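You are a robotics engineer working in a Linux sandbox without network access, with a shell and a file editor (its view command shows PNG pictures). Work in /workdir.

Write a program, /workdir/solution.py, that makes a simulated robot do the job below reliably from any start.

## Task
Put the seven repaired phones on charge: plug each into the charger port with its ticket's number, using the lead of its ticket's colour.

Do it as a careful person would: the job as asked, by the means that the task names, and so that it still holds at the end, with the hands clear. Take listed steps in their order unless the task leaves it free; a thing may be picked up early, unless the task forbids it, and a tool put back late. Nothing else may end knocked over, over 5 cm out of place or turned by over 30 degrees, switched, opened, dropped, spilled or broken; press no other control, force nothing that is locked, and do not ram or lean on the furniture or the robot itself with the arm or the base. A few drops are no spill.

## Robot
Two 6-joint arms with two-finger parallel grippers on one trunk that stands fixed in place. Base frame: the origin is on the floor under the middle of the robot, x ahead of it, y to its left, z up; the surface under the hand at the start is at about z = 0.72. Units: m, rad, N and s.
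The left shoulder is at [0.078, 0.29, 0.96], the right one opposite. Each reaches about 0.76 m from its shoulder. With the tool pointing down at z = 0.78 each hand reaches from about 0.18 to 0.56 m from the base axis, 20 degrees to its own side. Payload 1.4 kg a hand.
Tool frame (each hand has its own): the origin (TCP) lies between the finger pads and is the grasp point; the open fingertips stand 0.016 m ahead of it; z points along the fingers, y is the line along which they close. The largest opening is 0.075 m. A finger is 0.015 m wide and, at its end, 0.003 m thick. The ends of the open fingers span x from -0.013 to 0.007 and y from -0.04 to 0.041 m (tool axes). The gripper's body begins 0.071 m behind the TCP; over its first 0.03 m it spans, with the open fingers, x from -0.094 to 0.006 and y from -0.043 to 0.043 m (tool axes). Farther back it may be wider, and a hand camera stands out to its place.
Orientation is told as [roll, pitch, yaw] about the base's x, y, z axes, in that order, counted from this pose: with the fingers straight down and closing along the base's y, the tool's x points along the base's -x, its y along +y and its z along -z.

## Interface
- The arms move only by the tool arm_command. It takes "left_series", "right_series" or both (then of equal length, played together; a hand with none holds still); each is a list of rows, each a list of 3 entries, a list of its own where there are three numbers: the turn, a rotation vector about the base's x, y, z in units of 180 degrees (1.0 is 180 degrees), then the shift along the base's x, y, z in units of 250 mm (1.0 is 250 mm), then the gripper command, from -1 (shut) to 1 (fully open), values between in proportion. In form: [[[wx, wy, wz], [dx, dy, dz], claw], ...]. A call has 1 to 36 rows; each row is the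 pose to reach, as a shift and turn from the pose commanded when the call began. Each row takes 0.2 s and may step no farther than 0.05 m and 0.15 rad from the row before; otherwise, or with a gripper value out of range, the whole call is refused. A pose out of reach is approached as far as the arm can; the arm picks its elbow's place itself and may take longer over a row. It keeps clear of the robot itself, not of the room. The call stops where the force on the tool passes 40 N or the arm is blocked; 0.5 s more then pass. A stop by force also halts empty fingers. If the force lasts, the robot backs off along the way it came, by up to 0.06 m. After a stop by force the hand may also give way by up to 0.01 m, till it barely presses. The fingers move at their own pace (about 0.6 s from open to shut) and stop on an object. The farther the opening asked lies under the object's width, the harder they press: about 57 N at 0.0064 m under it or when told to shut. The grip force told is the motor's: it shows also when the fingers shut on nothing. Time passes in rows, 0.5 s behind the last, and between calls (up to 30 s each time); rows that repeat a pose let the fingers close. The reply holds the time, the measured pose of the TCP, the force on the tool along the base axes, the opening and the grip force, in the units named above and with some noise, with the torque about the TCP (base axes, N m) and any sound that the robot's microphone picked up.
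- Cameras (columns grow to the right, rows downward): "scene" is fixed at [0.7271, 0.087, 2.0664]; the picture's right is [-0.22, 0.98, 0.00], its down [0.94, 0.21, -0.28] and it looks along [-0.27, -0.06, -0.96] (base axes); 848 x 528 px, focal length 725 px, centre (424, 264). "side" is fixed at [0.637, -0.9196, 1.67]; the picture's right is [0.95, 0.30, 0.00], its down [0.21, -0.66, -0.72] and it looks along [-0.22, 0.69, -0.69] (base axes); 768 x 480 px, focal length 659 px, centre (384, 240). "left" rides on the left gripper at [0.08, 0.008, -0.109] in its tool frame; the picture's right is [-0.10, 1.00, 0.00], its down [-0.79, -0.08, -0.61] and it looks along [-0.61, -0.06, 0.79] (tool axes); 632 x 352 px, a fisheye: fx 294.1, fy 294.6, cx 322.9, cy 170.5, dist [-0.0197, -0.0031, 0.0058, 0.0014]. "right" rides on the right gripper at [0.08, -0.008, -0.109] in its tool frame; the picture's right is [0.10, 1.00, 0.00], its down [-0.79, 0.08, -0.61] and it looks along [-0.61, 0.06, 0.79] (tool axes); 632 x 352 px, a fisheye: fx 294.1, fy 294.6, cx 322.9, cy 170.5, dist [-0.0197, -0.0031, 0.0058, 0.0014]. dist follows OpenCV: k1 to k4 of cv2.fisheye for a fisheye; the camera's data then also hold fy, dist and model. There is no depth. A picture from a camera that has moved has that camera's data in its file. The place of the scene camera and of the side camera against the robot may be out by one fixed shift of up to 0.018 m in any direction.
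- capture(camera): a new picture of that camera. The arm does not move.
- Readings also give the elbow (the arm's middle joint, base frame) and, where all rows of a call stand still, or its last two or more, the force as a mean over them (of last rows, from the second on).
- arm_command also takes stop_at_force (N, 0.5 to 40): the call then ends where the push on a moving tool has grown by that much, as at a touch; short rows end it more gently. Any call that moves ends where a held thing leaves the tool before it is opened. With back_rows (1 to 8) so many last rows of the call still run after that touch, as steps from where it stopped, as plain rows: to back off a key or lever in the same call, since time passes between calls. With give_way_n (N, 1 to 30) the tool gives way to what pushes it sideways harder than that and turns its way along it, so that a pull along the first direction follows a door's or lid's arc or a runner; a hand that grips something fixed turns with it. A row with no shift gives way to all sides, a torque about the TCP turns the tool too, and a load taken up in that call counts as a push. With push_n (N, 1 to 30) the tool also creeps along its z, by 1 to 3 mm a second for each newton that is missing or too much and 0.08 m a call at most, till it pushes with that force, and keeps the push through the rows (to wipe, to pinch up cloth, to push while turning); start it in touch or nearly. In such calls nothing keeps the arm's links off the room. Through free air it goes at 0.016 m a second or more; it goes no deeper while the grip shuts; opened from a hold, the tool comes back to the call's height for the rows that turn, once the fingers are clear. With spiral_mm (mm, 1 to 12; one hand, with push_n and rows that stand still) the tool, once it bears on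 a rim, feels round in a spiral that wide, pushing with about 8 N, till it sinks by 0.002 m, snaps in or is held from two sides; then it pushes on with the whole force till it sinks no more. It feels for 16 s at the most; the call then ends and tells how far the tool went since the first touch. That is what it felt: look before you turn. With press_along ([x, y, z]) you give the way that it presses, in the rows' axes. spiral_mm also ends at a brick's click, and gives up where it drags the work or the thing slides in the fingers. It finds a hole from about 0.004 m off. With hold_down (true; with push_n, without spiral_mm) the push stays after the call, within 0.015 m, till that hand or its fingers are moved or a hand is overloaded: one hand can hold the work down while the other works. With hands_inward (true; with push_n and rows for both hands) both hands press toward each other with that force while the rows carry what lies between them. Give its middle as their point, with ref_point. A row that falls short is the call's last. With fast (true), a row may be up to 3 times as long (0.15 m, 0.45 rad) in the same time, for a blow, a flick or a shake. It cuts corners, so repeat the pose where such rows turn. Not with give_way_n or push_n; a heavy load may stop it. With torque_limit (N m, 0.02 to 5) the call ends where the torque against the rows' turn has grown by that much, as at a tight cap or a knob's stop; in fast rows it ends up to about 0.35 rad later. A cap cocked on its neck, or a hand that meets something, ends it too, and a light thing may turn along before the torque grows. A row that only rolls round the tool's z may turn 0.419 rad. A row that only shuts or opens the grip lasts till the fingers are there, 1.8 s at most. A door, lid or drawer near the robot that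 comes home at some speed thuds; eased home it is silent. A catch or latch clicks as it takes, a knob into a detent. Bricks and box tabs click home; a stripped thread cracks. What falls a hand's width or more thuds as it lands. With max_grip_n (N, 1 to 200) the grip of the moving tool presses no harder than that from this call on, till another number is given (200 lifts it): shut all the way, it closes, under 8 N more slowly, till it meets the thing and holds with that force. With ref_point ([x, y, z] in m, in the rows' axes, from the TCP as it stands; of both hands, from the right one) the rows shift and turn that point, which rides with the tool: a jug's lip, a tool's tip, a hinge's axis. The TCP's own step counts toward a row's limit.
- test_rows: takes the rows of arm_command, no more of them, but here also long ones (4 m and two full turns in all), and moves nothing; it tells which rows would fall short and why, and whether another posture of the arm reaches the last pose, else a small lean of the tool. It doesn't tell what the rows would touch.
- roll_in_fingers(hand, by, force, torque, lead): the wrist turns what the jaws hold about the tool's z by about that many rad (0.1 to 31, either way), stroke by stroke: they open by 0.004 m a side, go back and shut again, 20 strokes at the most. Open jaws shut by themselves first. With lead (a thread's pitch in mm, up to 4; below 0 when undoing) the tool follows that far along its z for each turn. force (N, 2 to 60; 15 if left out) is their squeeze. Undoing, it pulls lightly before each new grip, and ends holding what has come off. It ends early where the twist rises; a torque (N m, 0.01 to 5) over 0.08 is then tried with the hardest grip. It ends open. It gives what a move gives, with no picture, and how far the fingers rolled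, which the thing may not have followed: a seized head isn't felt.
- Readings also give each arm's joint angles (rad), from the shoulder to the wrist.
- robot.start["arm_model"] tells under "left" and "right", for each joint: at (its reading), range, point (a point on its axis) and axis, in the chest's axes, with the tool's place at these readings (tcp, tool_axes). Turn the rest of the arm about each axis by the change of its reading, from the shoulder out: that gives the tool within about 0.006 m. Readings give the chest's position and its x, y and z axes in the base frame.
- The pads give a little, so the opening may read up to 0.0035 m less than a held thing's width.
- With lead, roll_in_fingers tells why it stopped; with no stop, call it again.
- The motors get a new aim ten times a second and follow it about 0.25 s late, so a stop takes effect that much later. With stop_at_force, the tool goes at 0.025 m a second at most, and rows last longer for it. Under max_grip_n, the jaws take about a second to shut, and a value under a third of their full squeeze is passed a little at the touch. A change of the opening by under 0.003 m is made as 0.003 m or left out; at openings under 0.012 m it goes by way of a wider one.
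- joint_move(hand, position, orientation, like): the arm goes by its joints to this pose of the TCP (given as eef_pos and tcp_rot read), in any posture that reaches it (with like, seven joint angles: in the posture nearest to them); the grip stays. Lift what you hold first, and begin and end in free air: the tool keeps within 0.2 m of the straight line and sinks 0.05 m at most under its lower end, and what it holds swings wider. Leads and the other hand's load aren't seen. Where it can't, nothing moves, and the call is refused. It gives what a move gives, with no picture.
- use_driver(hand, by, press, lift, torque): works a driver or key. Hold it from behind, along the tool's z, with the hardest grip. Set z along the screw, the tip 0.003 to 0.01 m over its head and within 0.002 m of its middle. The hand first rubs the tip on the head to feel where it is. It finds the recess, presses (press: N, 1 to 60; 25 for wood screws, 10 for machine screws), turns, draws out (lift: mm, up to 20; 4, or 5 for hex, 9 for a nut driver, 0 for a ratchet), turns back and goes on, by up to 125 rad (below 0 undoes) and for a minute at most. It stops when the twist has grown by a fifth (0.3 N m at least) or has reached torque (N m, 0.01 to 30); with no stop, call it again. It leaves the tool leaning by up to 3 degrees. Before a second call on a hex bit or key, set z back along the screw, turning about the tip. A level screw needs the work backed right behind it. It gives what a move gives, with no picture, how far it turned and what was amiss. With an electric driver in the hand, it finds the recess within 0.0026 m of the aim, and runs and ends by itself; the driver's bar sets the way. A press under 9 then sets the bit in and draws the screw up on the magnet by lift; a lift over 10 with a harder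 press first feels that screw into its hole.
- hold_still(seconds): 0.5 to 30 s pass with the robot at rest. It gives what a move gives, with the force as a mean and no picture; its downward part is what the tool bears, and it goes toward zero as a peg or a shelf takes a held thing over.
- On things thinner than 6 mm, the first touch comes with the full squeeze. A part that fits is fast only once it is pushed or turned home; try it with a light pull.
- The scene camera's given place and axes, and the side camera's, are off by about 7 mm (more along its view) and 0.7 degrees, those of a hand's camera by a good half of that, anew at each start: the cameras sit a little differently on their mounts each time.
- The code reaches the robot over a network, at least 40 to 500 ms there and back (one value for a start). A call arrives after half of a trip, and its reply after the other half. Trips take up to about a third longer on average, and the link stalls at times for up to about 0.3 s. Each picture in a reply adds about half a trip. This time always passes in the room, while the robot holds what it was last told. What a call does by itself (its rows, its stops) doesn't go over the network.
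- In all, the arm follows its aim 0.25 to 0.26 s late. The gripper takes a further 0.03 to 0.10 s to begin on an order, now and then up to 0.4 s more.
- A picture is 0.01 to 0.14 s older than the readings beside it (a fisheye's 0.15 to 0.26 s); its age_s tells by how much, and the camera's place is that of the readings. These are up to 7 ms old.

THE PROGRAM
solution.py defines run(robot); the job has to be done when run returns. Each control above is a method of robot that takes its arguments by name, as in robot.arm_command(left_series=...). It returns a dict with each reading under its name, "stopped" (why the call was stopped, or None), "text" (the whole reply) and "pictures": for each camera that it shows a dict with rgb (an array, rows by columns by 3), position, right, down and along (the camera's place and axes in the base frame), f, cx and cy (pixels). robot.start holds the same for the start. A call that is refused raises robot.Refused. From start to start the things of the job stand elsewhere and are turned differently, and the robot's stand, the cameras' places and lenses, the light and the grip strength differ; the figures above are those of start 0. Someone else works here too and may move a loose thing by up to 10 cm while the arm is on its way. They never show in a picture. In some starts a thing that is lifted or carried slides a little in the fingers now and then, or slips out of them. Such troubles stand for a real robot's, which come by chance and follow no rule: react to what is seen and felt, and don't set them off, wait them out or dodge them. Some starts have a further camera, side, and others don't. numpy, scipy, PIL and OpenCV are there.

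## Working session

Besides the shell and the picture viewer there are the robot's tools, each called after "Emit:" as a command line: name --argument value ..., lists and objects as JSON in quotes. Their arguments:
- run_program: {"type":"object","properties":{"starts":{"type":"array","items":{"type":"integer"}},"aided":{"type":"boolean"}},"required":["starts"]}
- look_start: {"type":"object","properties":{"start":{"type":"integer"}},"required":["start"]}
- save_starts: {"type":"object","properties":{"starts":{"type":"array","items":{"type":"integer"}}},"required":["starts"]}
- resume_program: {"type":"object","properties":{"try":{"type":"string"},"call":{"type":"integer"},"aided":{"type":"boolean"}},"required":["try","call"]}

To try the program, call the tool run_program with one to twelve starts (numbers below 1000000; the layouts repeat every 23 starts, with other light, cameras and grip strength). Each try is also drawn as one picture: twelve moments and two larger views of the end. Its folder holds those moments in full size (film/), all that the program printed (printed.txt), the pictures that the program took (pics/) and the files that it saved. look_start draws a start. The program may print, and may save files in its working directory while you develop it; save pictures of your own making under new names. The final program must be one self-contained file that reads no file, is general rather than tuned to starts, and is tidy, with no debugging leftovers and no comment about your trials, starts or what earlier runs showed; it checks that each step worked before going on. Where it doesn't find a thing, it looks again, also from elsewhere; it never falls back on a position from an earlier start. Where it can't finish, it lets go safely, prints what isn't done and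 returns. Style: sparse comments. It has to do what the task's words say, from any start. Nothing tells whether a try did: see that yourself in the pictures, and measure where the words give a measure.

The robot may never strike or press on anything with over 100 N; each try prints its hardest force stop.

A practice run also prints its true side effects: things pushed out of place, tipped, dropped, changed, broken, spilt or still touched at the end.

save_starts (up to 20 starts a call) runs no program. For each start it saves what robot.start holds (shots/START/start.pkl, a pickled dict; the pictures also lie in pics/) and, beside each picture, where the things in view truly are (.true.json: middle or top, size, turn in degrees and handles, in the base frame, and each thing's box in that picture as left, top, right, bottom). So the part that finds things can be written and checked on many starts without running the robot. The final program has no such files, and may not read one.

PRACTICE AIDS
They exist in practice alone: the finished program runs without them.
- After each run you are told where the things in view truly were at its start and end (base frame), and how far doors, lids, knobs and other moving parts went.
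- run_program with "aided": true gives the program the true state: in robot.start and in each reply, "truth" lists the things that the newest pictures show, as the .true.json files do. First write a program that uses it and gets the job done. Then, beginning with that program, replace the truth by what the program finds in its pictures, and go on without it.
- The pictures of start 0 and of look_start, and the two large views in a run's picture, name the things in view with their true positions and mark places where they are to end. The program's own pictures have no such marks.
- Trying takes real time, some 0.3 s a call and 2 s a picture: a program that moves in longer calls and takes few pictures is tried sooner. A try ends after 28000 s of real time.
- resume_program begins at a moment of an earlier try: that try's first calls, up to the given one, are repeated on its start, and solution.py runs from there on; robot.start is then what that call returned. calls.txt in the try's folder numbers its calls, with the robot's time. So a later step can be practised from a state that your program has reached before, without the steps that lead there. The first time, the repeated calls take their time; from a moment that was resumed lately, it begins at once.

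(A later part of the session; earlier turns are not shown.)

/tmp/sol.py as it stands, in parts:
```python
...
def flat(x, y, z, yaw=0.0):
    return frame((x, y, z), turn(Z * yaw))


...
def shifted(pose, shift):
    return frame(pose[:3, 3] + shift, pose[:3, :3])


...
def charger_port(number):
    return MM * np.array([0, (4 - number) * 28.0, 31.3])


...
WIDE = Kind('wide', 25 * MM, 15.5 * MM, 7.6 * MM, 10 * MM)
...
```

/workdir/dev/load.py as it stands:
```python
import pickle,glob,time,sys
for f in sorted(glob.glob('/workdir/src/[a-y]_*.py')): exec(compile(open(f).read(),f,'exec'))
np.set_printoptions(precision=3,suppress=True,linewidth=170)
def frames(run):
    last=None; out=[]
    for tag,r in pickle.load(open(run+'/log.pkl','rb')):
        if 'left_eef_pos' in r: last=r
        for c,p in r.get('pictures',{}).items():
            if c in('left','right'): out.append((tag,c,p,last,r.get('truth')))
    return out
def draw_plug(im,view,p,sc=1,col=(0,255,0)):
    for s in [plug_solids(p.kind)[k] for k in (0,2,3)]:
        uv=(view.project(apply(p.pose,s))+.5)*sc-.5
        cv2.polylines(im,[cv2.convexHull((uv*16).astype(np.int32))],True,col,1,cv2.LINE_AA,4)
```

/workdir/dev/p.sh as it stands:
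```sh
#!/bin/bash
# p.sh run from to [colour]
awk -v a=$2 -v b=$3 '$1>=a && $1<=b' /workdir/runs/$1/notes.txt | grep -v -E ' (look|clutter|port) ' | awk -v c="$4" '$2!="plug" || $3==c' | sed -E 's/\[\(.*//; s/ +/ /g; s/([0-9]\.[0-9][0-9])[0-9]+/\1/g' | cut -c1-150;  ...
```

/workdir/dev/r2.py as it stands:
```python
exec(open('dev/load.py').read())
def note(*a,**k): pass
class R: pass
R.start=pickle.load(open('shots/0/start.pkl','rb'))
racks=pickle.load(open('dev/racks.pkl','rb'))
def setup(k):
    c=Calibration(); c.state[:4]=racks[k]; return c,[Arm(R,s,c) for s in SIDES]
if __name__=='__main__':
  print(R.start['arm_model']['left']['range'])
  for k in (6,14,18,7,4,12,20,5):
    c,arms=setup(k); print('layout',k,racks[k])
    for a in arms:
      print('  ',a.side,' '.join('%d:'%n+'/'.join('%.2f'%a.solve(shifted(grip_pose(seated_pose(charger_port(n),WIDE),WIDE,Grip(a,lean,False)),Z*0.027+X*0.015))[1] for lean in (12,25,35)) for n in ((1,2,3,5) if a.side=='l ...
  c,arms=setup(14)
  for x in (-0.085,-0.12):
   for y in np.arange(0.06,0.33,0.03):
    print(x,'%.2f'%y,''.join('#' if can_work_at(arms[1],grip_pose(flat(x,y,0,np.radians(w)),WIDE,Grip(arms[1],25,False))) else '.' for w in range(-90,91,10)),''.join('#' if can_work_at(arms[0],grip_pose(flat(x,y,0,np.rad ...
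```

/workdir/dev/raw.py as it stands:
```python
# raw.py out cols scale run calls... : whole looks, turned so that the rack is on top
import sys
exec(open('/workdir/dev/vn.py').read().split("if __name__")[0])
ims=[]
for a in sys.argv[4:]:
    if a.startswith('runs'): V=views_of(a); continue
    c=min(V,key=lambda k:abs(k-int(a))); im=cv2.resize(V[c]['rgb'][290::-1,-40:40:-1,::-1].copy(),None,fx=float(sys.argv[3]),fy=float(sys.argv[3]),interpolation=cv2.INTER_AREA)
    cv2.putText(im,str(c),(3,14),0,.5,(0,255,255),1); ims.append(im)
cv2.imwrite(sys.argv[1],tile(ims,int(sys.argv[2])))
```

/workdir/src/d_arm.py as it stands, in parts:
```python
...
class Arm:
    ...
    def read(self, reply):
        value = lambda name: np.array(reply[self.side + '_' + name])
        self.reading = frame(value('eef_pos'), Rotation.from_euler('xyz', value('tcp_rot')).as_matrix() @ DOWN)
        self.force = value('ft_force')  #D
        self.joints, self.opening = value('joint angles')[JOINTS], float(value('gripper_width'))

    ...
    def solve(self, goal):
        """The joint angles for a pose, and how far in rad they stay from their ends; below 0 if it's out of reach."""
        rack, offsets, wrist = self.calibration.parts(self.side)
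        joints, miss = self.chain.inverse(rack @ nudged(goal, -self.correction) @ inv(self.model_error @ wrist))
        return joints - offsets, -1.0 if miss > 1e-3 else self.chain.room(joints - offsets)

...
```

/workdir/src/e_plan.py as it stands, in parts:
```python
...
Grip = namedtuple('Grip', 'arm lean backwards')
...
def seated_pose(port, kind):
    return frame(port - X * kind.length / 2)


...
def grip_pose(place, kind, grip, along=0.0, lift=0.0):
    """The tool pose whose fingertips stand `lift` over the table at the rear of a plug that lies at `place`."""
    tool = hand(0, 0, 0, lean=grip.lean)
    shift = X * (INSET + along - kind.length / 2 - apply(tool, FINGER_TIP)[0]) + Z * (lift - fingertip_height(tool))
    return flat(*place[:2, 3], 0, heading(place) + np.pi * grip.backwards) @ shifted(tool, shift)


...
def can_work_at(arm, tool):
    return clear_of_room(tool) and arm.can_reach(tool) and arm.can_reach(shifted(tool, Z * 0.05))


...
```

```bash
cd /workdir && python3 dev/sm.py runs/028_*; for d in runs/028_*; do echo $d; cat $d/printed.txt; done
```

```text
# runs/028_start48 | 26 P@-40 nr>-8,-43 | 47 O@-30 nr[227]!LANE>-5,-32 | 94 B@13 nl>-8,11 | 116 R@34 nl[24].+ | 137 G@42 nr>-8,-3 DRAG-O | 181 G@42 nl[31].+ | 204 P@0 nr>-8,-3 | 227 W@26m nrX>-8,-11 DRAG-O | 270 O@-30 nr[57][38].+ | 297 W@26 nl>-8,23 | 320 Y@-14 nr[21].+ | 341 B@-22 nr[28].+ | 362 W@26 nl[54][41].+ | 388 P@18 nl[41].+ | 409 Y wr.+ | 427 P wl.+ | 445 B wr.+ | 463 W wl wlX>-8,28 | 482 W wlX>-6,28 | 499 W 501:CABLE-Ww>-11,24 | 514 W wlX(STOP522  the held thing left the tool;)!the left arm was stopped on its way>-12,21 | 531 W wlX>-8,23(STOP545  the force on the tool passed ) | 547 W 549:CABLE-Ww>-15,32 | 563 W wl wl!ALONE | 576 W wl!ALONE | 585 W 587:CABLE-Ww!CALONE | 593 W wl!ALONE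 | 602 W wl!ALONE | 611 W 613:CABLE-Ww!CALONE | 619 W wl!ALONE | 628 W wl<pop>!ALONE 653:UNSEATED-Wn | 676 W@26m 679:CABLE-Wn>-14,24 | 695 W@26 nl nl!UNCLEAR | 701 W@26 wlX>-8,19 | 720 W@26m nlX>-8,19 | 739 W@26 nl!WAY | 745 W@26 wl wl!UNCLEAR | 755 W@26 757:CABLE-Wn END 760
# runs/028_start52 | 26 P@-40 nr>-8,-43 | 45 O@-30 nr[26].+ | 68 W@5 nr>-8,2 DRAG-Y | 111 Y@-14 nr[54].+ | 134 B@28 nl>-12,24 DRAG-R | 180 B@-22 nr[32].+ DRAG-R | 237 R@34 nl!NOTFOUND | 249 R@34 wlX!WAY | 255 R@34 257:CABLE-Rn>-8,30 | 276 R@34 nl nl[68][34].+ | 304 G@42 nl[26].+ | 328 W@26 nr>-8,23 | 347 W@26 nl[17].+ | 369 P@18 nr[30].+ | 392 Y wr.+ | 409 P wr.+ | 426 B wr.+ | 443 W wr.+ | 460 O wr.+ | 477 R wlX>-8,36 | 494 R wl wl(STOP505  the held thing left the tool;)!the left arm was stopped on its way | 509 R 511:CABLE-Rw>-9,33 | 525 R wlX>-8,34 | 542 R wlX!ALONE | 550 R 552:CABLE-Rw>-12,29 | 566 R wr wlX>-13,19(tip) | 589 R wr wl wr!UNCLEAR | 598 R 601:CABLE-Rw>-8,26 | 615 R wr wlX!ALONE | 628 R wlX!ALONE | 637 R 639:CABLE-Rw!CALONE | 645 R wlbX!ALONE | 654 R wlbX!ALONE | 663 R!no bare stretch of its cable was found | 667 R wr wl>-5,18 | 688 R wr wlX!ALONE | 701 R 703:CABLE-Rw>-14,33 | 716 R wlX!ALONE | 724 R wlbX!ALONE | 732 G wl>-13,19 | 749 G wr wrX END 759
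# runs/028_start53 | 28 P@-40 nr>-11,-44 DRAG-Y | 73 O@-2 nr>-8,-5 | 92 W@7 nrX!WAY | 98 W@7 wrX!WAY | 104 W@7 106:CABLE-Wn>-8,4 DRAG-P | 146 B@-13 nrX!WAY | 152 B@-13 wr>-8,-11 | 174 R@34 nl[25].+ | 195 G@42 nl[29].+ | 219 W@26m nl[14][27].+ | 248 P@18 nr[36].+ | 274 Y@9m nr nr nr!UNCLEAR | 286 Y@9 wr>-6,11 | 305 O@-30 nr[38].+ | 330 B@-22 nr[28].+ | 351 Y@-14 nr[29].+ | 372 Y wr.+ | 389 P wr.+ | 406 B wr.+ | 423 W wl>-9,15 | 441 W wr.+ | 459 O wr>-7,-28 | 475 O wr.+ | 492 R wl>-5,15 | 510 R wr wlX>-10,22 | 530 R wr wl>-8,14 | 551 R wr wrX wr!UNCLEAR | 560 R 563:CABLE-Rw>-12,10 | 577 R wr wl wrX!UNCLEAR | 589 R wl wrX wl!UNCLEAR | 600 R 603:CABLE-Rw<pop>>-12,9 632:UNSEATED-Rn | 634 R@34m nl nl[11][22]..........+ | 676 R wl>-7,15 | 693 R wr<thud> wl>-13,10 | 714 R 717:CABLE-Rw>-8,24 | 732 R wl wl>-8,15 | 751 R wr END 759
# runs/028_start56 | 26 O@-40 nr>-8,-43 DRAG-W | 69 B@2 nl>-8,0 | 91 R@34 nl[25].+ | 112 G@42 nl[27].+ | 135 P@13 nr>-8,10 | 160 W@26 nlX!WAY | 167 W@26 wl>-8,28 DRAG-Y | 211 O@-30 nr[20].+ | 232 Y@-14 nr[22].+ | 256 W@26 nl[51][37].+ | 281 P@18 nl[16].+ | 304 B@-22 nr[37]....+ | 329 Y wr.+ | 346 P wl.+ | 364 B wr.+ | 382 W wlX>-7,28 | 399 W wl.+ | 416 O wr.+ | 434 R wl.+ | 452 G wl.+ END 481
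# runs/028_start57 | 26 R@34 nl[22].+ | 50 P@-40 nr>-8,-43 | 70 O@-30 nr[32].+ DRAG-W | 115 G@42 nlX[18].+ DRAG-W | 162 Y@-14 nr[20].+ | 183 B@-22 nrX[28].+ | 206 W@26 nl[23].+ | 228 P@5 nr>-8,2 | 249 P@18 nl[12][50][10].+ | 279 Y wr.+ | 297 P wr.+ | 314 B wr.+ | 331 W wl.+ | 352 O wr.+ | 370 R wl.+ | 388 G wl.+ END 419
# runs/028_start58(STOP21  row 6 (row 6) | 26 P@-40 nrL-10>-8,-44 | 48 O@-30 nr[29].+ | 69 W@0 nr>-7,-2 | 90 Y@-14 nr[27].+ | 111 R@9 nl>-8,7 | 133 B@-22 nrL0X>-8,-25 | 157 G@42 nl[39].+ | 178 R@34 nl[32].+ | 202 W@26 nl[32].+ | 224 P@18m nr[20].+ | 247 B@-22 nr[24].+ | 268 Y wr.+ | 285 P wr.+ | 302 B wrL12>-9,-19 | 318 B wr.+ | 335 W wr.+ | 352 O wr.+ | 369 R wl.+ | 387 G wl.+ END 416
# runs/028_start60 | 32 W@-40 nr>-8,-43 DRAG-O | 77 O@-24 nr>-7,-26 DRAG-Y | 120 B@1 nrX!WAY | 126 B@1 wr>-8,3 | 150 R@34 nl[18].+ | 171 G@42 nl[28].+ | 192 W@18 nr>-8,15 | 215 W@26 nl[18].+ | 237 P@18 nr[22]..+ | 263 O@-30 nr[7][9][13].+ | 294 Y@-14 nr[16][9][9].+ | 323 B@-22 nr[37].+ | 344 Y wr wr.+ | 363 P wr.+ | 380 B wr....+ | 401 W wr.+ | 418 O wr wr.+ | 437 R wl>-5,17 | 455 R wrX>-7,15 | 472 R wrX>-8,15 | 488 R 491:CABLE-Rw>-8,28 | 505 R wl>-6,17 | 522 R wr..(STOP541  the arm was blocked; the comm)(astray)..+ | 554 G wl>-8,15 | 572 G wr wr.+(STOP592  the arm was blocked; the comm) END 608
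# runs/028_start66 | 32 P@-40 nr>-8,-43 | 51 O@-30 nr[7][3][3].+ | 85 B@6 nl>-8,4 DRAG-G | 134 G@42 nl>-11,40 DRAG-B | 176 R@24 nl>-8,22 | 198 G@42m nl[69].+ | 219 R@34 nl[22].+ | 240 W@26 nl[20].+ | 263 Y@-14 nr[26].+ | 285 B@-22 nr[41].+ | 306 P@6 nr>-8,3 | 326 P@18 nl[18].+ | 348 Y wl.+ | 365 P wl.+ | 382 B wr.+ | 400 W wl.+ | 418 O wr.+ | 436 R wl.+ | 454 G wl wl.+ END 485
runs/028_start48
call cap
real 1796 s
runs/028_start52
call cap
real 1702 s
runs/028_start53
call cap
real 1845 s
runs/028_start56
real 1212 s
runs/028_start57
real 1102 s
runs/028_start58
real 1026 s
runs/028_start60
real 1569 s
runs/028_start66
real 1212 s
```

```bash
cd /workdir && dev/p.sh 028_start48 362 387 white; dev/p.sh 028_start48 463 546 white; python3 dev/raw.py v/a.png 3 0.9 runs/028_start48 380 403 466 469 471 474 479 485 487
```

```text
362 #### turn white 0.26 0 
362 hand [-31.9 63. 0.6]mm
362 == pick white narrow left 25 False True
365 plug white narrow [-87.4 224.8]mm -4.07 0.03 0.99 2
365 plug white wide [-117.2 291.9]mm 20.84 0.06 0.97 2
367 close 0.04 0.05 0.99 crossed 0
368 down [ 1.34 7.34 -2.89 -1.12 0.25 -2.21] F 2.8 sag (np.float64(0.7), np.float64(-1.4))
369 width 12.4
370 held -0.74 4.91 [ 0.4 -0. 0. ]mm 0.03 0.93 0.46
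375 plug white wide [-117.1 291.4]mm 20.48 0.04 0.99 4
375 landed [48.5 59.7]mm 0.04 20.48 -0.11
379 plug white wide [-120.4 278.7]mm 19.88 0.01 1 3
379 landed [35.9 46.8]mm 0.02 19.88 -0.12
381 hold 0.01 [0.1 0. 0.1]mm 0.04 0.76 [-0.5 -0. -0.8]mm pitch 6.18 0.01
382 near [-3.1 -0.6 1.7]mm
383 touch [3.9 0. 0.9]mm
384 try [3.9 0. 1.4]mm [ 6.3 0.4 -1.1]mm [ 0. 0.5 -1.7]mm
385 heard: snap
385 push 15 [10.8 0.6 -1.3]mm

463 #### turn white None 0 {}
463 == pick white wide left 25 False True
466 plug white wide [-109. 275.6]mm 52.47 0.07 0.99 1
466 == pick white wide left 25 False True
468 plug white wide [-108.6 274.7]mm 52.41 0.12 0.99 1
470 close 0.10 0.10 0.99 crossed 22.87
471 down [ 5.25 -3.82 1.31 0.71 -0.89 -1.53] F 2.5 sag (np.float64(1.2), np.float64(-4.1))
472 width 15.2
473 held -0.32 1.70 [0.6 0.8 0. ]mm 0.06 0.87 0.73
478 put [-85. 282.7]mm 0
482 #### turn white None 1 {}
482 == pick white wide left 25 False True
484 plug white wide [-80.9 282.1]mm 13.47 0.09 0.99 1
486 close 0.10 0.10 1 crossed 28.11
488 down [ 0.97 -0.99 0.91 0.71 -0.19 -1.48] F 0.3 sag (np.float64(0.1), np.float64(-2.6))
489 width 15.2
490 held -0.71 3.56 [1.1 0.3 0. ]mm 0.05 0.87 0.08
495 put [-65. 282.7]mm 0
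499 #### turn white None 2 {}
501 == cable white wide left 12 False [-118. 287.7]mm 0.02 14
504 down [ 0.21 -2.84 -7.72 2.12 -0.28 -0.42] F 3.4 sag (np.float64(0.7), np.float64(-3.8))
505 width 2.5
510 put [-115. 242.6]mm 0
514 #### turn white None 3 {}
514 == pick white wide left 25 False True
516 plug white wide [-80.5 239.6]mm -8.85 0.20 0.99 1
518 close 0.29 0.24 0.99 crossed 49.58
519 down [ 3.35 1.5 -15.84 -0.4 -1.18 -1.94] F 0.2 sag (np.float64(0.5), np.float64(-2.9))
520 width 11.2
521 held -0.91 5.53 [-0.3 0. 0. ]mm 0.04 0.66 0.36
522 STOP left stopped in row 8 (left hand): the held thing left the tool; the commanded pose is now the measured one []
522 !! TROUBLE white - the left arm was stopped on its way
527 put [-125. 212.6]mm 0
531 #### turn white None 4 {}
531 == pick white wide left 25 False True
533 plug white wide [-115.8 245.6]mm -3.67 0.21 1 3
535 close 0.30 0.24 1 crossed 15.87
536 down [ 0.35 6.34 4.07 -2.75 -0.5 -2.19] F 2.5 sag (np.float64(0.8), np.float64(-1.9))
537 width 11.2
538 held -1.29 3.54 [ 0.5 -0. 0. ]mm 0.02 0.64 0.36
543 put [-85. 232.7]mm 0
545 STOP left stopped in row 5 (left hand): the force on the tool passed its limit at 40 N (the readings are from after the stop); the commanded pose 
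```

View /workdir/v/a.png

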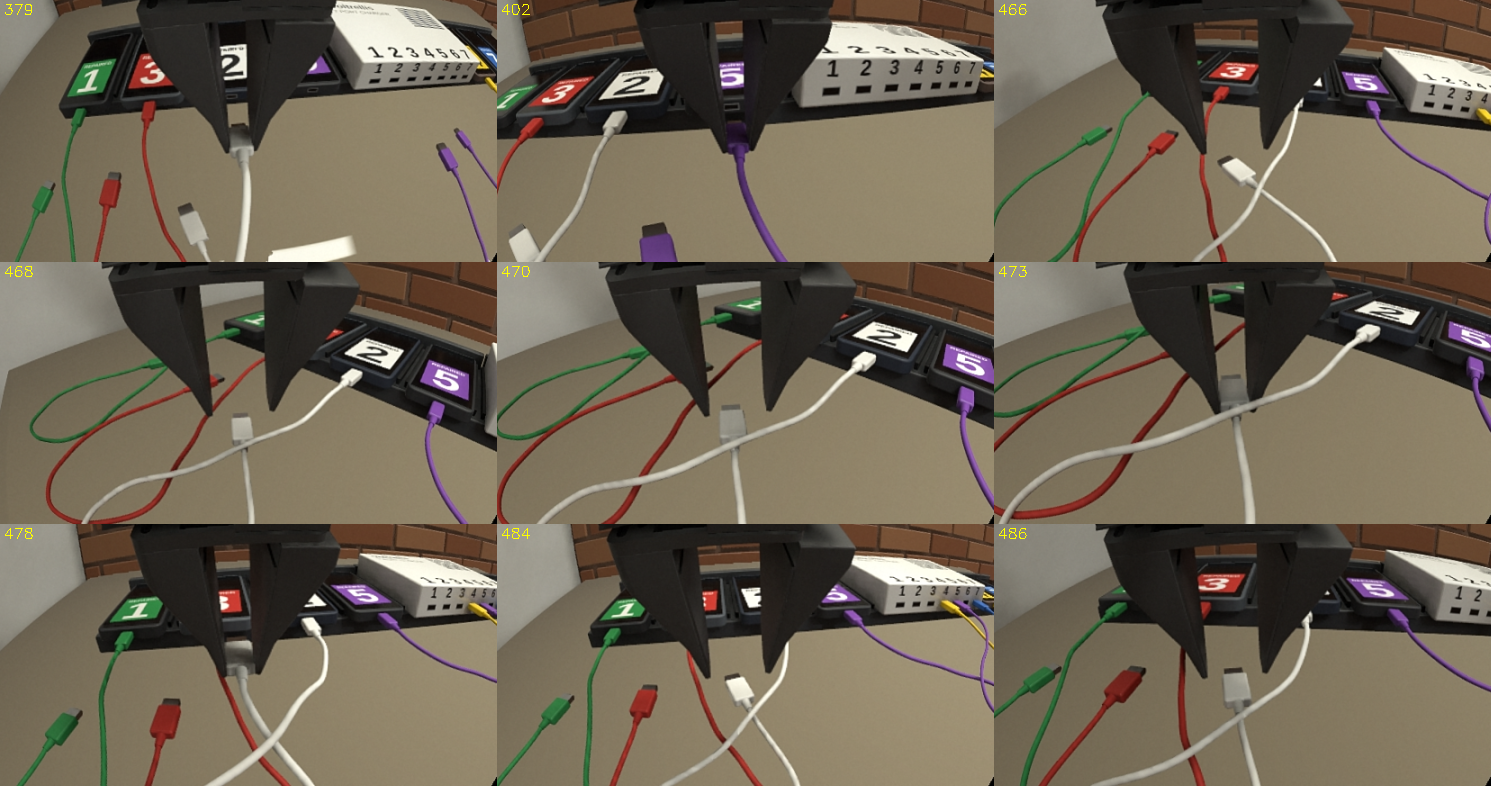

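```bash
cd /workdir && python3 dev/raw.py v/a.png 3 0.9 runs/028_start48 490 493 495 501 503 508 510 516 521; dev/p.sh 028_start52 477 530 red;  python3 dev/raw.py v/b.png 3 0.9 runs/028_start52 298 479 481 484 489 496 500 504 511
```

```text
477 #### turn red None 0 {}
477 == pick red wide left 25 False True
480 plug red wide [-90.9 352. ]mm 40.91 0.05 1 1
482 close 0.07 0.16 1 crossed 27.54
483 down [ 0.6 -0.37 -0.61 0.04 -0.72 -0.23] F 2.9 sag (np.float64(0.9), np.float64(-0.2))
484 width 15.3
485 held -0.29 0.02 [2.6 2.3 0. ]mm 0.05 0.88 0.40
490 put [-85. 364.3]mm 0
494 #### turn red None 1 {}
494 == pick red wide left 25 False True
496 plug red wide [-77.3 368.8]mm 38.22 0.03 1 1
496 == pick red wide left 25 False True
498 plug red wide [-78.3 368.1]mm 39.19 0.01 1 2
500 close 0.03 0.10 1 crossed 0
501 down [ 7.77 -1. 1.06 1.98 0.15 -0.3 ] F 3.4 sag (np.float64(0.6), np.float64(-1.0))
502 width 15.3
503 held -0.14 5.39 [0.3 0.3 0. ]mm 0.03 0.87 -1.08
505 STOP left stopped in row 6 (left hand): the held thing left the tool; the commanded pose is now the measured one []
505 !! TROUBLE red - the left arm was stopped on its way
509 plug red wide [-76. 360.1]mm 40.07 0.02 1 2
509 #### turn red None 2 {}
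511 == cable red wide left 12 False [-111.9 326.8]mm 0.02 12
514 down [-4.6 -8.05 0.32 0.99 -0.36 -0.54] F 2.1 sag (np.float64(0.3), np.float64(-4.8))
515 width 3
521 put [-95. 334.3]mm 0
525 #### turn red None 3 {}
525 == pick red wide left 25 False True
527 plug red wide [-97.3 332.1]mm 2.71 0.07 1 1
529 close 0.09 0.12 1 crossed 79.6
```

View /workdir/v/a.png

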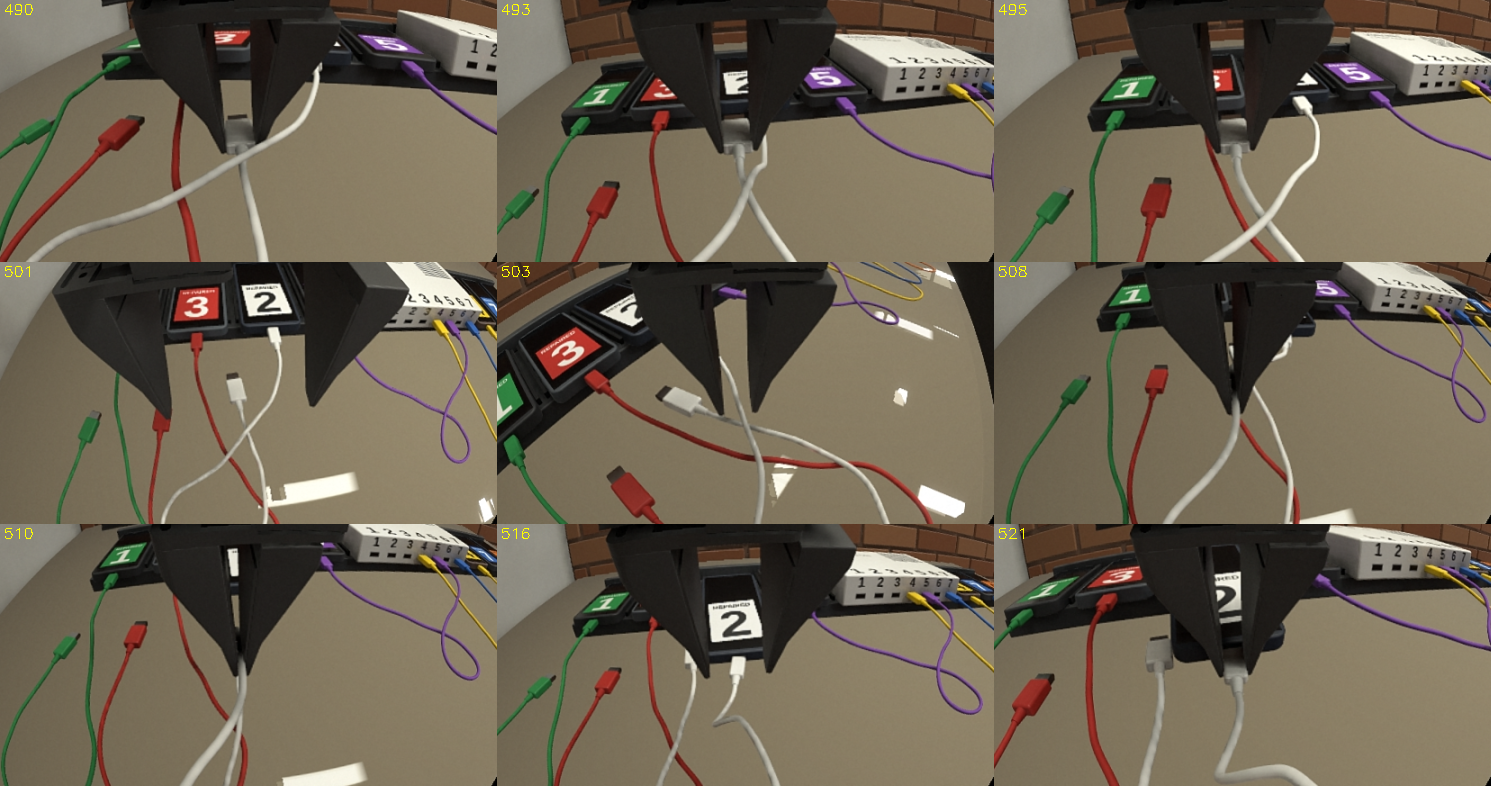

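View /workdir/v/b.png

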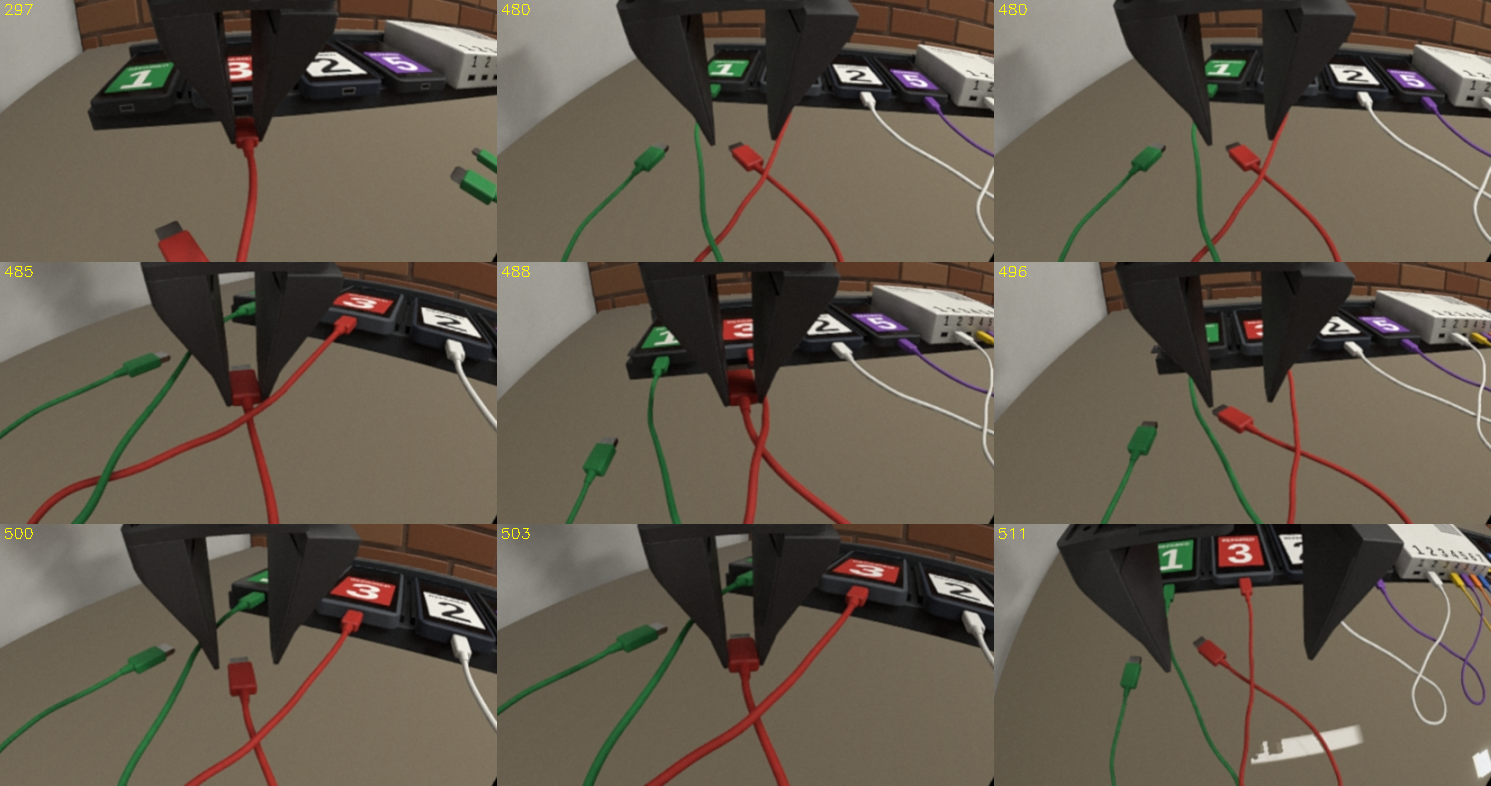

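```bash
cd /workdir && python3 - <<'E'
import glob,re
for run in sorted(glob.glob('runs/028_*')):
    out=[]
    for l in open(run+'/notes.txt'):
        w=l.split()
        if w[1]=='####': c=w[3]; first=True
        if w[1]=='hand': h=[float(x) for x in re.findall(r'-?\d+\.?\d*',l.split('[')[1])]
        if w[1]=='landed':
            v=[float(x) for x in re.findall(r'-?\d+\.?\d*',l.split('[')[1])]
            out.append(('| %s(%d) '%(c[0].upper(),h[1]) if first else '')+'%+d,h%d'%((v[0]+v[1])/2-v[2]*1e3,v[3])); first=False
    print(run[-2:],' '.join(out))
E
dev/p.sh 028_start53 492 560 red; python3 dev/raw.py v/a.png 3 0.9 runs/028_start53 494 504 506 513 516 519 533 546 555
```

```text
48 | O(47) +180,h81 | R(47) -22,h-6 | G(50) -15,h-7 | O(111) +10,h25 +11,h16 | Y(45) -25,h-9 | B(31) -18,h0 | W(63) +7,h20 +14,h19 | P(48) -5,h15
52 | O(39) -20,h-5 | Y(40) +7,h20 | B(30) -14,h0 | R(68) +21,h30 +7,h15 | G(39) -20,h-2 | W(48) -29,h-8 | P(54) -16,h2
53 | R(47) -21,h-5 | G(48) -17,h4 | W(-66) -32,h-15 -27,h-6 | P(71) -10,h3 | O(45) -8,h6 | B(40) -18,h0 | Y(41) -18,h0 | R(-230) -35,h-26 -34,h-23
56 | R(47) -21,h-5 | G(48) -19,h-1 | O(49) -26,h-11 | Y(108) -24,h-9 | W(60) +4,h22 +8,h15 | P(45) -30,h-16 | B(39) -10,h4
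57 | R(48) -24,h-8 | O(47) -14,h-3 | G(48) -28,h-7 | Y(47) -26,h-11 | B(120) -18,h-1 | W(73) -23,h-11 | P(42) -34,h-13 -6,h-10 -29,h-7
58 | O(48) -17,h-4 | Y(49) -19,h-9 | G(47) -8,h16 | R(44) -14,h8 | W(43) -14,h6 | P(0) -27,h-6 | B(48) -22,h-8
60 | R(47) -28,h-10 | G(47) -18,h0 | W(47) -28,h-3 | P(47) -24,h-10 | O(37) -39,h6 -50,h4 -57,h9 | Y(45) -30,h21 -44,h4 -56,h3 | B(49) -9,h8
66 | O(47) -39,h14 -56,h0 -72,h1 | G(-42) +22,h28 | R(35) -24,h-7 | W(47) -27,h-10 | Y(47) -20,h-10 | B(43) -5,h4 | P(38) -28,h-18
492 #### turn red None 0 {}
492 == pick red wide left 25 False True
495 plug red wide [-102.3 351.8]mm -11.39 0.01 1 1
497 close 0.02 0.09 0.99 crossed 0
498 down [ 3.69 -4.18 -1.59 2.34 -0.14 -1.16] F 3.1 sag (np.float64(1.6), np.float64(-0.9))
499 width 15.4
500 held -1.28 3.90 [ 1.4 -0.3 0. ]mm 0.01 0.88 -0.31
506 put [-55. 150.]mm -22.92
510 #### turn red None 0 {}
510 == pick red wide right 25 False True
513 plug red wide [-42.9 135.3]mm -54.89 0.02 0.99 1
513 == pick red wide left 25 False True
516 plug red wide [-52.4 128.9]mm -52.39 0.04 1 1
518 close 0.08 0.12 0.99 crossed 40.21
519 down [ 1.88 -5.52 9.58 0.79 -0.18 1.24] F 2.4 sag (np.float64(0.9), np.float64(-2.3))
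520 width 15.4
521 held 1.76 18.58 [-8.2 11.4 0. ]mm 0.07 0.88 0.13
526 put [-105. 221.5]mm -22.64
530 #### turn red None 1 {}
530 == pick red wide right 25 False True
533 plug red wide [-95.3 224. ]mm -50.35 0.03 0.99 1
533 == pick red wide left 25 False True
536 plug red wide [-96. 225.7]mm -50.72 0.02 0.99 1
538 close 0.04 0.11 0.99 crossed 3.04
539 down [-3.94 -0.5 -9.11 -1.6 1.46 -1.89] F 2.8 sag (np.float64(0.8), np.float64(-0.6))
540 width 15.2
541 held -1.36 -0.17 [ 1.4 -1.7 0. ]mm 0.02 0.85 5
547 put [-85. 140.]mm -22.92
551 #### turn red None 1 {}
551 == pick red wide right 25 False True
554 plug red wide [-92.6 141.5]mm -67.23 0.06 0.99 1
554 == pick red wide right 25 False True
556 plug red wide [-67.9 137.5]mm -62.67 0.03 0.99 1
558 close 0.98 0.98 0.15 crossed 39.49
558 == pick red wide right 25 False True
560 plug red wide [-93.8 141.1]mm -63.29 0.06 0.99 1
560 !! TROUBLE red - it could not be made out
560 #### turn red None 2 {}
```

View /workdir/v/a.png

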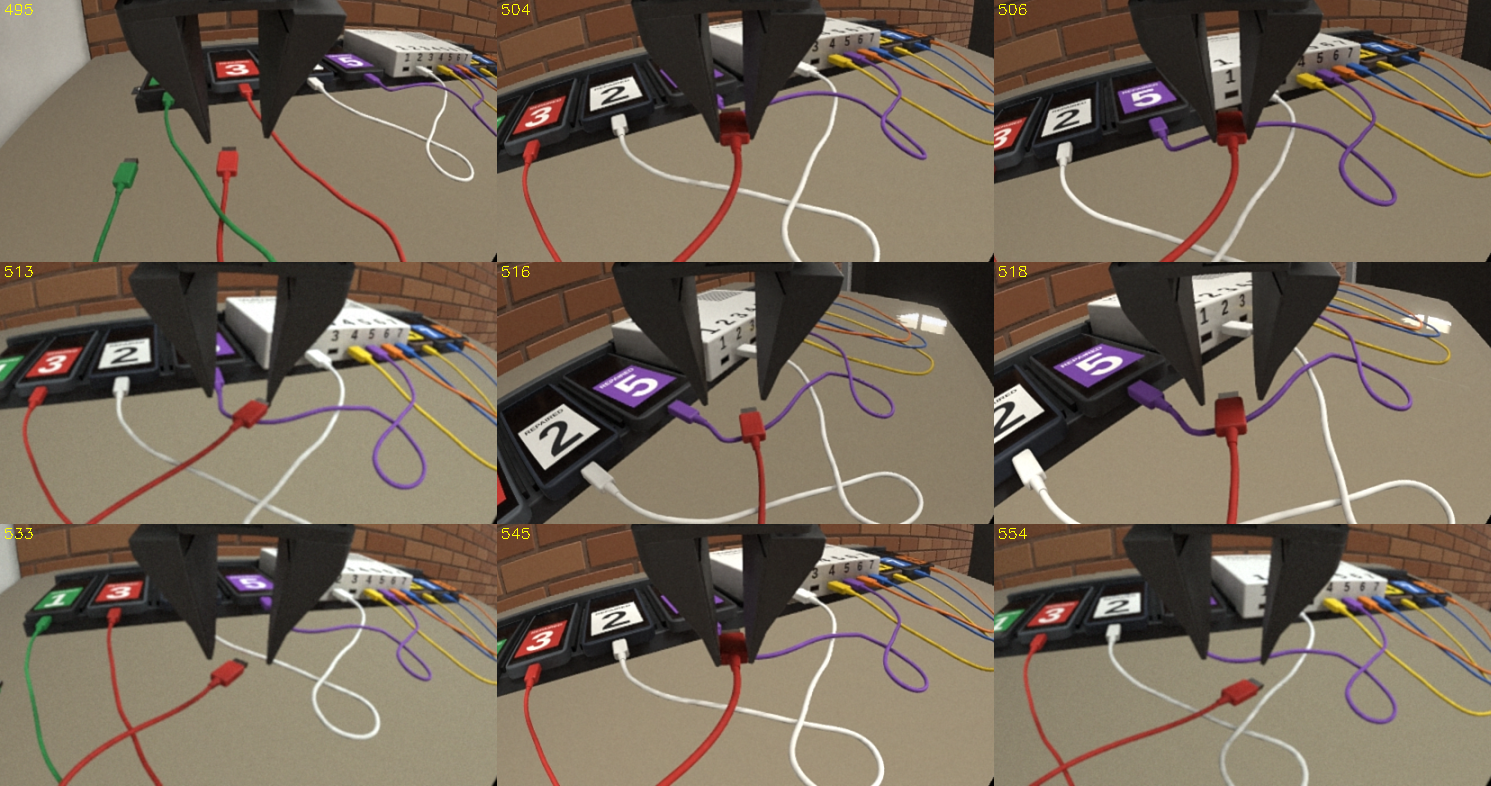

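```bash
cd /workdir && cat > /tmp/t.py <<'E'
exec(open('dev/r2.py').read().split("if __name__")[0])
print(' '.join('%d:(%.2f,%.2f)'%(k,*racks[k][:2]) for k in range(23)))
def room(a,n,lean):
    t=shifted(grip_pose(seated_pose(charger_port(n),WIDE),WIDE,Grip(a,lean,False)),Z*0.027)
    return min(a.solve(shifted(t,X*0.015))[1],a.solve(shifted(t,Z*.04-X*.04))[1])
for k in range(23):
    c,arms=setup(k)
    r=[[room(arms[0],n,l) for l in (25,30,35,40,45,50)] for n in (1,2,3)]
    rr=[room(arms[1],n,25) for n in (4,6,7)]
    if min(x[0] for x in r)<0.3 or min(rr)<.3: print(k,' | '.join(' '.join('%.2f'%v if v>0 else '  - ' for v in x) for x in r),'  right',np.round(rr,2))
for k in (14,7):
  c,arms=setup(k); print(k)
  for y in np.arange(0.15,0.31,0.03):
    print('%.2f'%y,' '.join(''.join('#' if can_work_at(arms[1],grip_pose(flat(x,y,0,np.radians(w)),WIDE,Grip(arms[1],25,False))) else '.' for w in range(-90,31,10)) for x in (-0.09,-0.12,-0.15,-0.18,-0.21,-0.24)))
E
python3 /tmp/t.py
```

```text
0:(0.50,-0.06) 1:(0.45,0.04) 2:(0.53,-0.01) 3:(0.44,-0.07) 4:(0.49,-0.11) 5:(0.49,0.04) 6:(0.53,-0.16) 7:(0.54,-0.11) 8:(0.54,-0.01) 9:(0.44,-0.03) 10:(0.50,-0.02) 11:(0.53,-0.07) 12:(0.45,-0.11) 13:(0.54,-0.06) 14:(0.56,-0.16) 15:(0.53,-0.07) 16:(0.48,-0.02) 17:(0.49,-0.07) 18:(0.46,-0.16) 19:(0.48,-0.02) 20:(0.54,0.03) 21:(0.54,-0.06) 22:(0.43,-0.07)
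4 0.77 0.91 1.03 1.01 0.94 0.87 | 0.57 0.74 0.87 0.99 0.92 0.85 | 0.26 0.51 0.68 0.81 0.91 0.83   right [1.16 1.05 1.  ]
6   -    -  0.39 0.60 0.75 0.87 |   -    -    -  0.31 0.53 0.68 |   -    -    -    -  0.14 0.41   right [1.2  1.15 1.13]
7 0.29 0.55 0.73 0.88 0.99 0.92 |   -  0.27 0.52 0.70 0.84 0.90 |   -    -  0.18 0.46 0.64 0.77   right [1.04 1.17 1.21]
11 0.71 0.87 1.02 1.12 1.06 1.00 | 0.53 0.73 0.88 1.02 1.03 0.97 | 0.27 0.54 0.72 0.87 1.00 0.94   right [0.97 1.16 1.21]
13 0.73 0.89 1.03 1.10 1.04 0.98 | 0.55 0.74 0.90 1.02 1.01 0.95 | 0.30 0.55 0.73 0.88 0.99 0.92   right [0.88 1.06 1.13]
14   -    -  0.06 0.42 0.61 0.76 |   -    -    -    -  0.33 0.53 |   -    -    -    -    -  0.15   right [1.07 1.16 1.18]
15 0.71 0.88 1.02 1.11 1.05 0.99 | 0.54 0.73 0.89 1.02 1.02 0.96 | 0.28 0.55 0.73 0.87 1.00 0.93   right [0.94 1.13 1.2 ]
18 0.65 0.79 0.91 0.97 0.89 0.81 | 0.37 0.57 0.72 0.84 0.88 0.80 |   -  0.21 0.45 0.61 0.74 0.78   right [0.9  0.81 0.78]
20 1.05 1.19 1.15 1.05 0.96 0.87 | 0.96 1.11 1.21 1.12 1.03 0.94 | 0.86 1.01 1.15 1.16 1.11 1.03   right [0.24 0.7  0.84]
21 0.70 0.87 1.01 1.11 1.05 0.99 | 0.52 0.72 0.88 1.01 1.02 0.96 | 0.24 0.52 0.71 0.86 0.98 0.93   right [0.83 1.02 1.09]
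14
0.15 ..########### ..########### ...########## ...########## ...########## ....##......#
0.18 ...########## ...########## ...########## ...########## ...########## ....##......#
0.21 .....######## ....######### ...########## ...########## ....######### ....##......#
0.24 .......###### .....######## ....######### ....######### ....######### ....##......#
0.27 .........#### .......###### ......####### .....######## ....######### ....##......#
0.30 ...........## ..........### ..........### ..........### ..........### ............#
7
0.15 ...########## ...########## ...########## ...########## ....###....## ....#........
0.18 .....######## ....######### ...########## ....######### ....###....## ....#........
0.21 .......###### ......####### ....######### ....######### ....###....## ....#........
0.24 .........#### .......###### ......####### .....######## ....###....## .............
0.27 ............# ..........### ........##### .......###### ......#....## .............
0.30 ............. ............. ...........## ..........### ...........## .............
```

```bash
cd /workdir && grep -E '^(513|516|518|521|533|554|556|558|560|583|586|588) look' runs/028_start53/notes.txt; dev/p.sh 028_start60 522 600 red | cut -c1-210; grep -E 'STOP' runs/028_start{58,60}/notes.txt; python3 dev/raw.py v/a.png 3 0.9 runs/028_start60 277 285 421 308 316 347 runs/028_start53 556 558 runs/028_start66 421
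```

```text
513 look right 185 0.8259 [-2.   -0.03 -2.63  0.15 -1.79 -0.77]
516 look left 83 0.883 [ 4.38 -1.39  0.8  -1.08  1.58 -0.49]
518 look left 73 0.9012 [ 4.4  -4.42 -0.73  0.06  1.05 -1.54]
521 look left 54 0.8852 [ 3.07 -1.36 -3.63 -0.18 -0.53 -0.9 ]
533 look right 175 0.8537 [-2.75  1.74 -1.73  0.13 -2.9  -1.27]
554 look right 177 0.8429 [-1.49  0.21 -2.9   0.87 -0.71 -0.64]
556 look right 27 0.25 [-16.88  34.45 -23.54  -4.68  -1.5  -10.04]
558 look right 64 0.7805 [ 0.03 -5.64 -5.39 -3.42 -2.4  -1.35]
560 look right 88 0.8889 [-0.75  0.22  0.08 -4.25 -2.36 -1.26]
522 #### turn red None 4 {}
522 == pick red wide right 25 False True
525 plug red wide [-66.4 168. ]mm -22.77 0.05 0.99 1
527 close 0.08 0.15 0.98 crossed 0
528 down [ 4.65 -6.04 5.46 0.82 2.95 1.98] F 0.6 sag (np.float64(1.5), np.float64(-2.4))
529 width 15.1
530 held 0.13 2.23 [ 0.2 -0.1 0. ]mm 0.14 0.79 0.68
533 hold 0.01 [-0.5 0. -0.8]mm 0.30 0.59 [-0.4 0. -0.7]mm pitch 8.01 0.11
534 near [-3.2 0.6 1.8]mm
535 touch [5.3 0. 2.7]mm
536 try [4. 0. 1.5]mm [7. 0.1 2.7]mm [ 0. -0.5 -2.6]mm
537 push 15 [ 6.9 -0.1 2.4]mm
538 try [4. 0. 0.8]mm [6.8 0. 2.6]mm [ 0. -0.5 -3. ]mm
539 push 15 [7.7 0.2 2.3]mm
540 push 18 [7.9 0.1 2.4]mm
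541 STOP right stopped in row 12 (right hand): the arm was blocked; the commanded pose is now the measured one []
541 astray [7.4 0. 2. ]mm
543 hold 0.01 [-0.7 0. -1.5]mm 0.18 0.47 [-0.6 0. -1.3]mm pitch 5.00 0.14
544 near [-10.2 -0.2 2.2]mm
545 touch [ 4.2 -0.1 6.5]mm
546 try [4. 0. 1.5]mm [ 5.7 -0.7 3. ]mm [ 0. 0.2 -2.9]mm
547 push 15 [ 5.5 -1.1 1.9]mm
548 try [4. 0. 0.8]mm [ 7.2 -1.8 0.8]mm [ 0. 0.7 -3.1]mm
549 push 15 [ 9.8 -1.8 0. ]mm
550 push 18 [11.8 -1.8 0.4]mm
551 heard: snap
551 push 21 [14.6 -2.2 0.6]mm
554 #### turn green None 0 {}
554 == pick green wide left 25 False True
559 close 0.03 0.09 0.97 crossed 0
560 down [ 3.41 -3.13 -1.19 -0.37 -0.11 -0.58] F 1.9 sag (np.float64(1.0), np.float64(-2.3))
561 width 15.1
562 held -0.28 3.13 [ 0.9 -0.1 0. ]mm 0.04 0.70 1.33
568 put [-85. 150.]mm -22.92
572 #### turn green None 0 {}
572 == pick green wide right 25 False True
575 == pick green wide right 25 False True
579 close 0.08 0.15 0.90 crossed 4.61
580 down [10.47 -5.89 4.05 -0.24 2.88 1.97] F 2.3 sag (np.float64(0.2), np.float64(-1.1))
581 width 15.1
582 held 0.22 0.33 [ 0.2 -0.4 0. ]mm 0.09 0.73 0.30
585 hold 0.01 [-0. 0. -0.]mm 0.22 0.46 [-0.2 0. -0.3]mm pitch 5.13 0.14
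586 near [-3.7 0.2 1. ]mm
587 touch [5.1 0.5 2.9]mm
588 try [4. 0. 1.5]mm [8.2 0.3 2.8]mm [ 0. -0.4 -2. ]mm
589 push 15 [8.9 0. 2.6]mm
590 push 18 [9.5 0.5 2.6]mm
591 push 21 [11. 0.3 2.2]mm
592 heard: snap
592 STOP right stopped in row 11 (right hand): the arm was blocked; the commanded pose is now the measured one []
592 push 24 [11.9 -0.4 2. ]mm
597 seat orange narrow [2. 0. 0.]mm 0.06 0.97
597 seat blue narrow [2.5 0. 0. ]mm 0.04 0.98
599 seat yellow narrow [1.9 0. 0. ]mm 0.04 0.98
599 seat blue wide [1.6 0. 0. ]mm 0.01 0.99
599 seat orange wide [0.8 0. 0. ]mm 0.02 0.99

runs/028_start58/notes.txt:21 STOP right None ["right hand out of reach, approached as far as the arm can: row 6 (row 6: the arm would meet the robot's body; short by 0.014 m and 0.0 rad)"]
runs/028_start60/notes.txt:541 STOP right stopped in row 12 (right hand): the arm was blocked; the commanded pose is now the measured one []
runs/028_start60/notes.txt:592 STOP right stopped in row 11 (right hand): the arm was blocked; the commanded pose is now the measured one []
```

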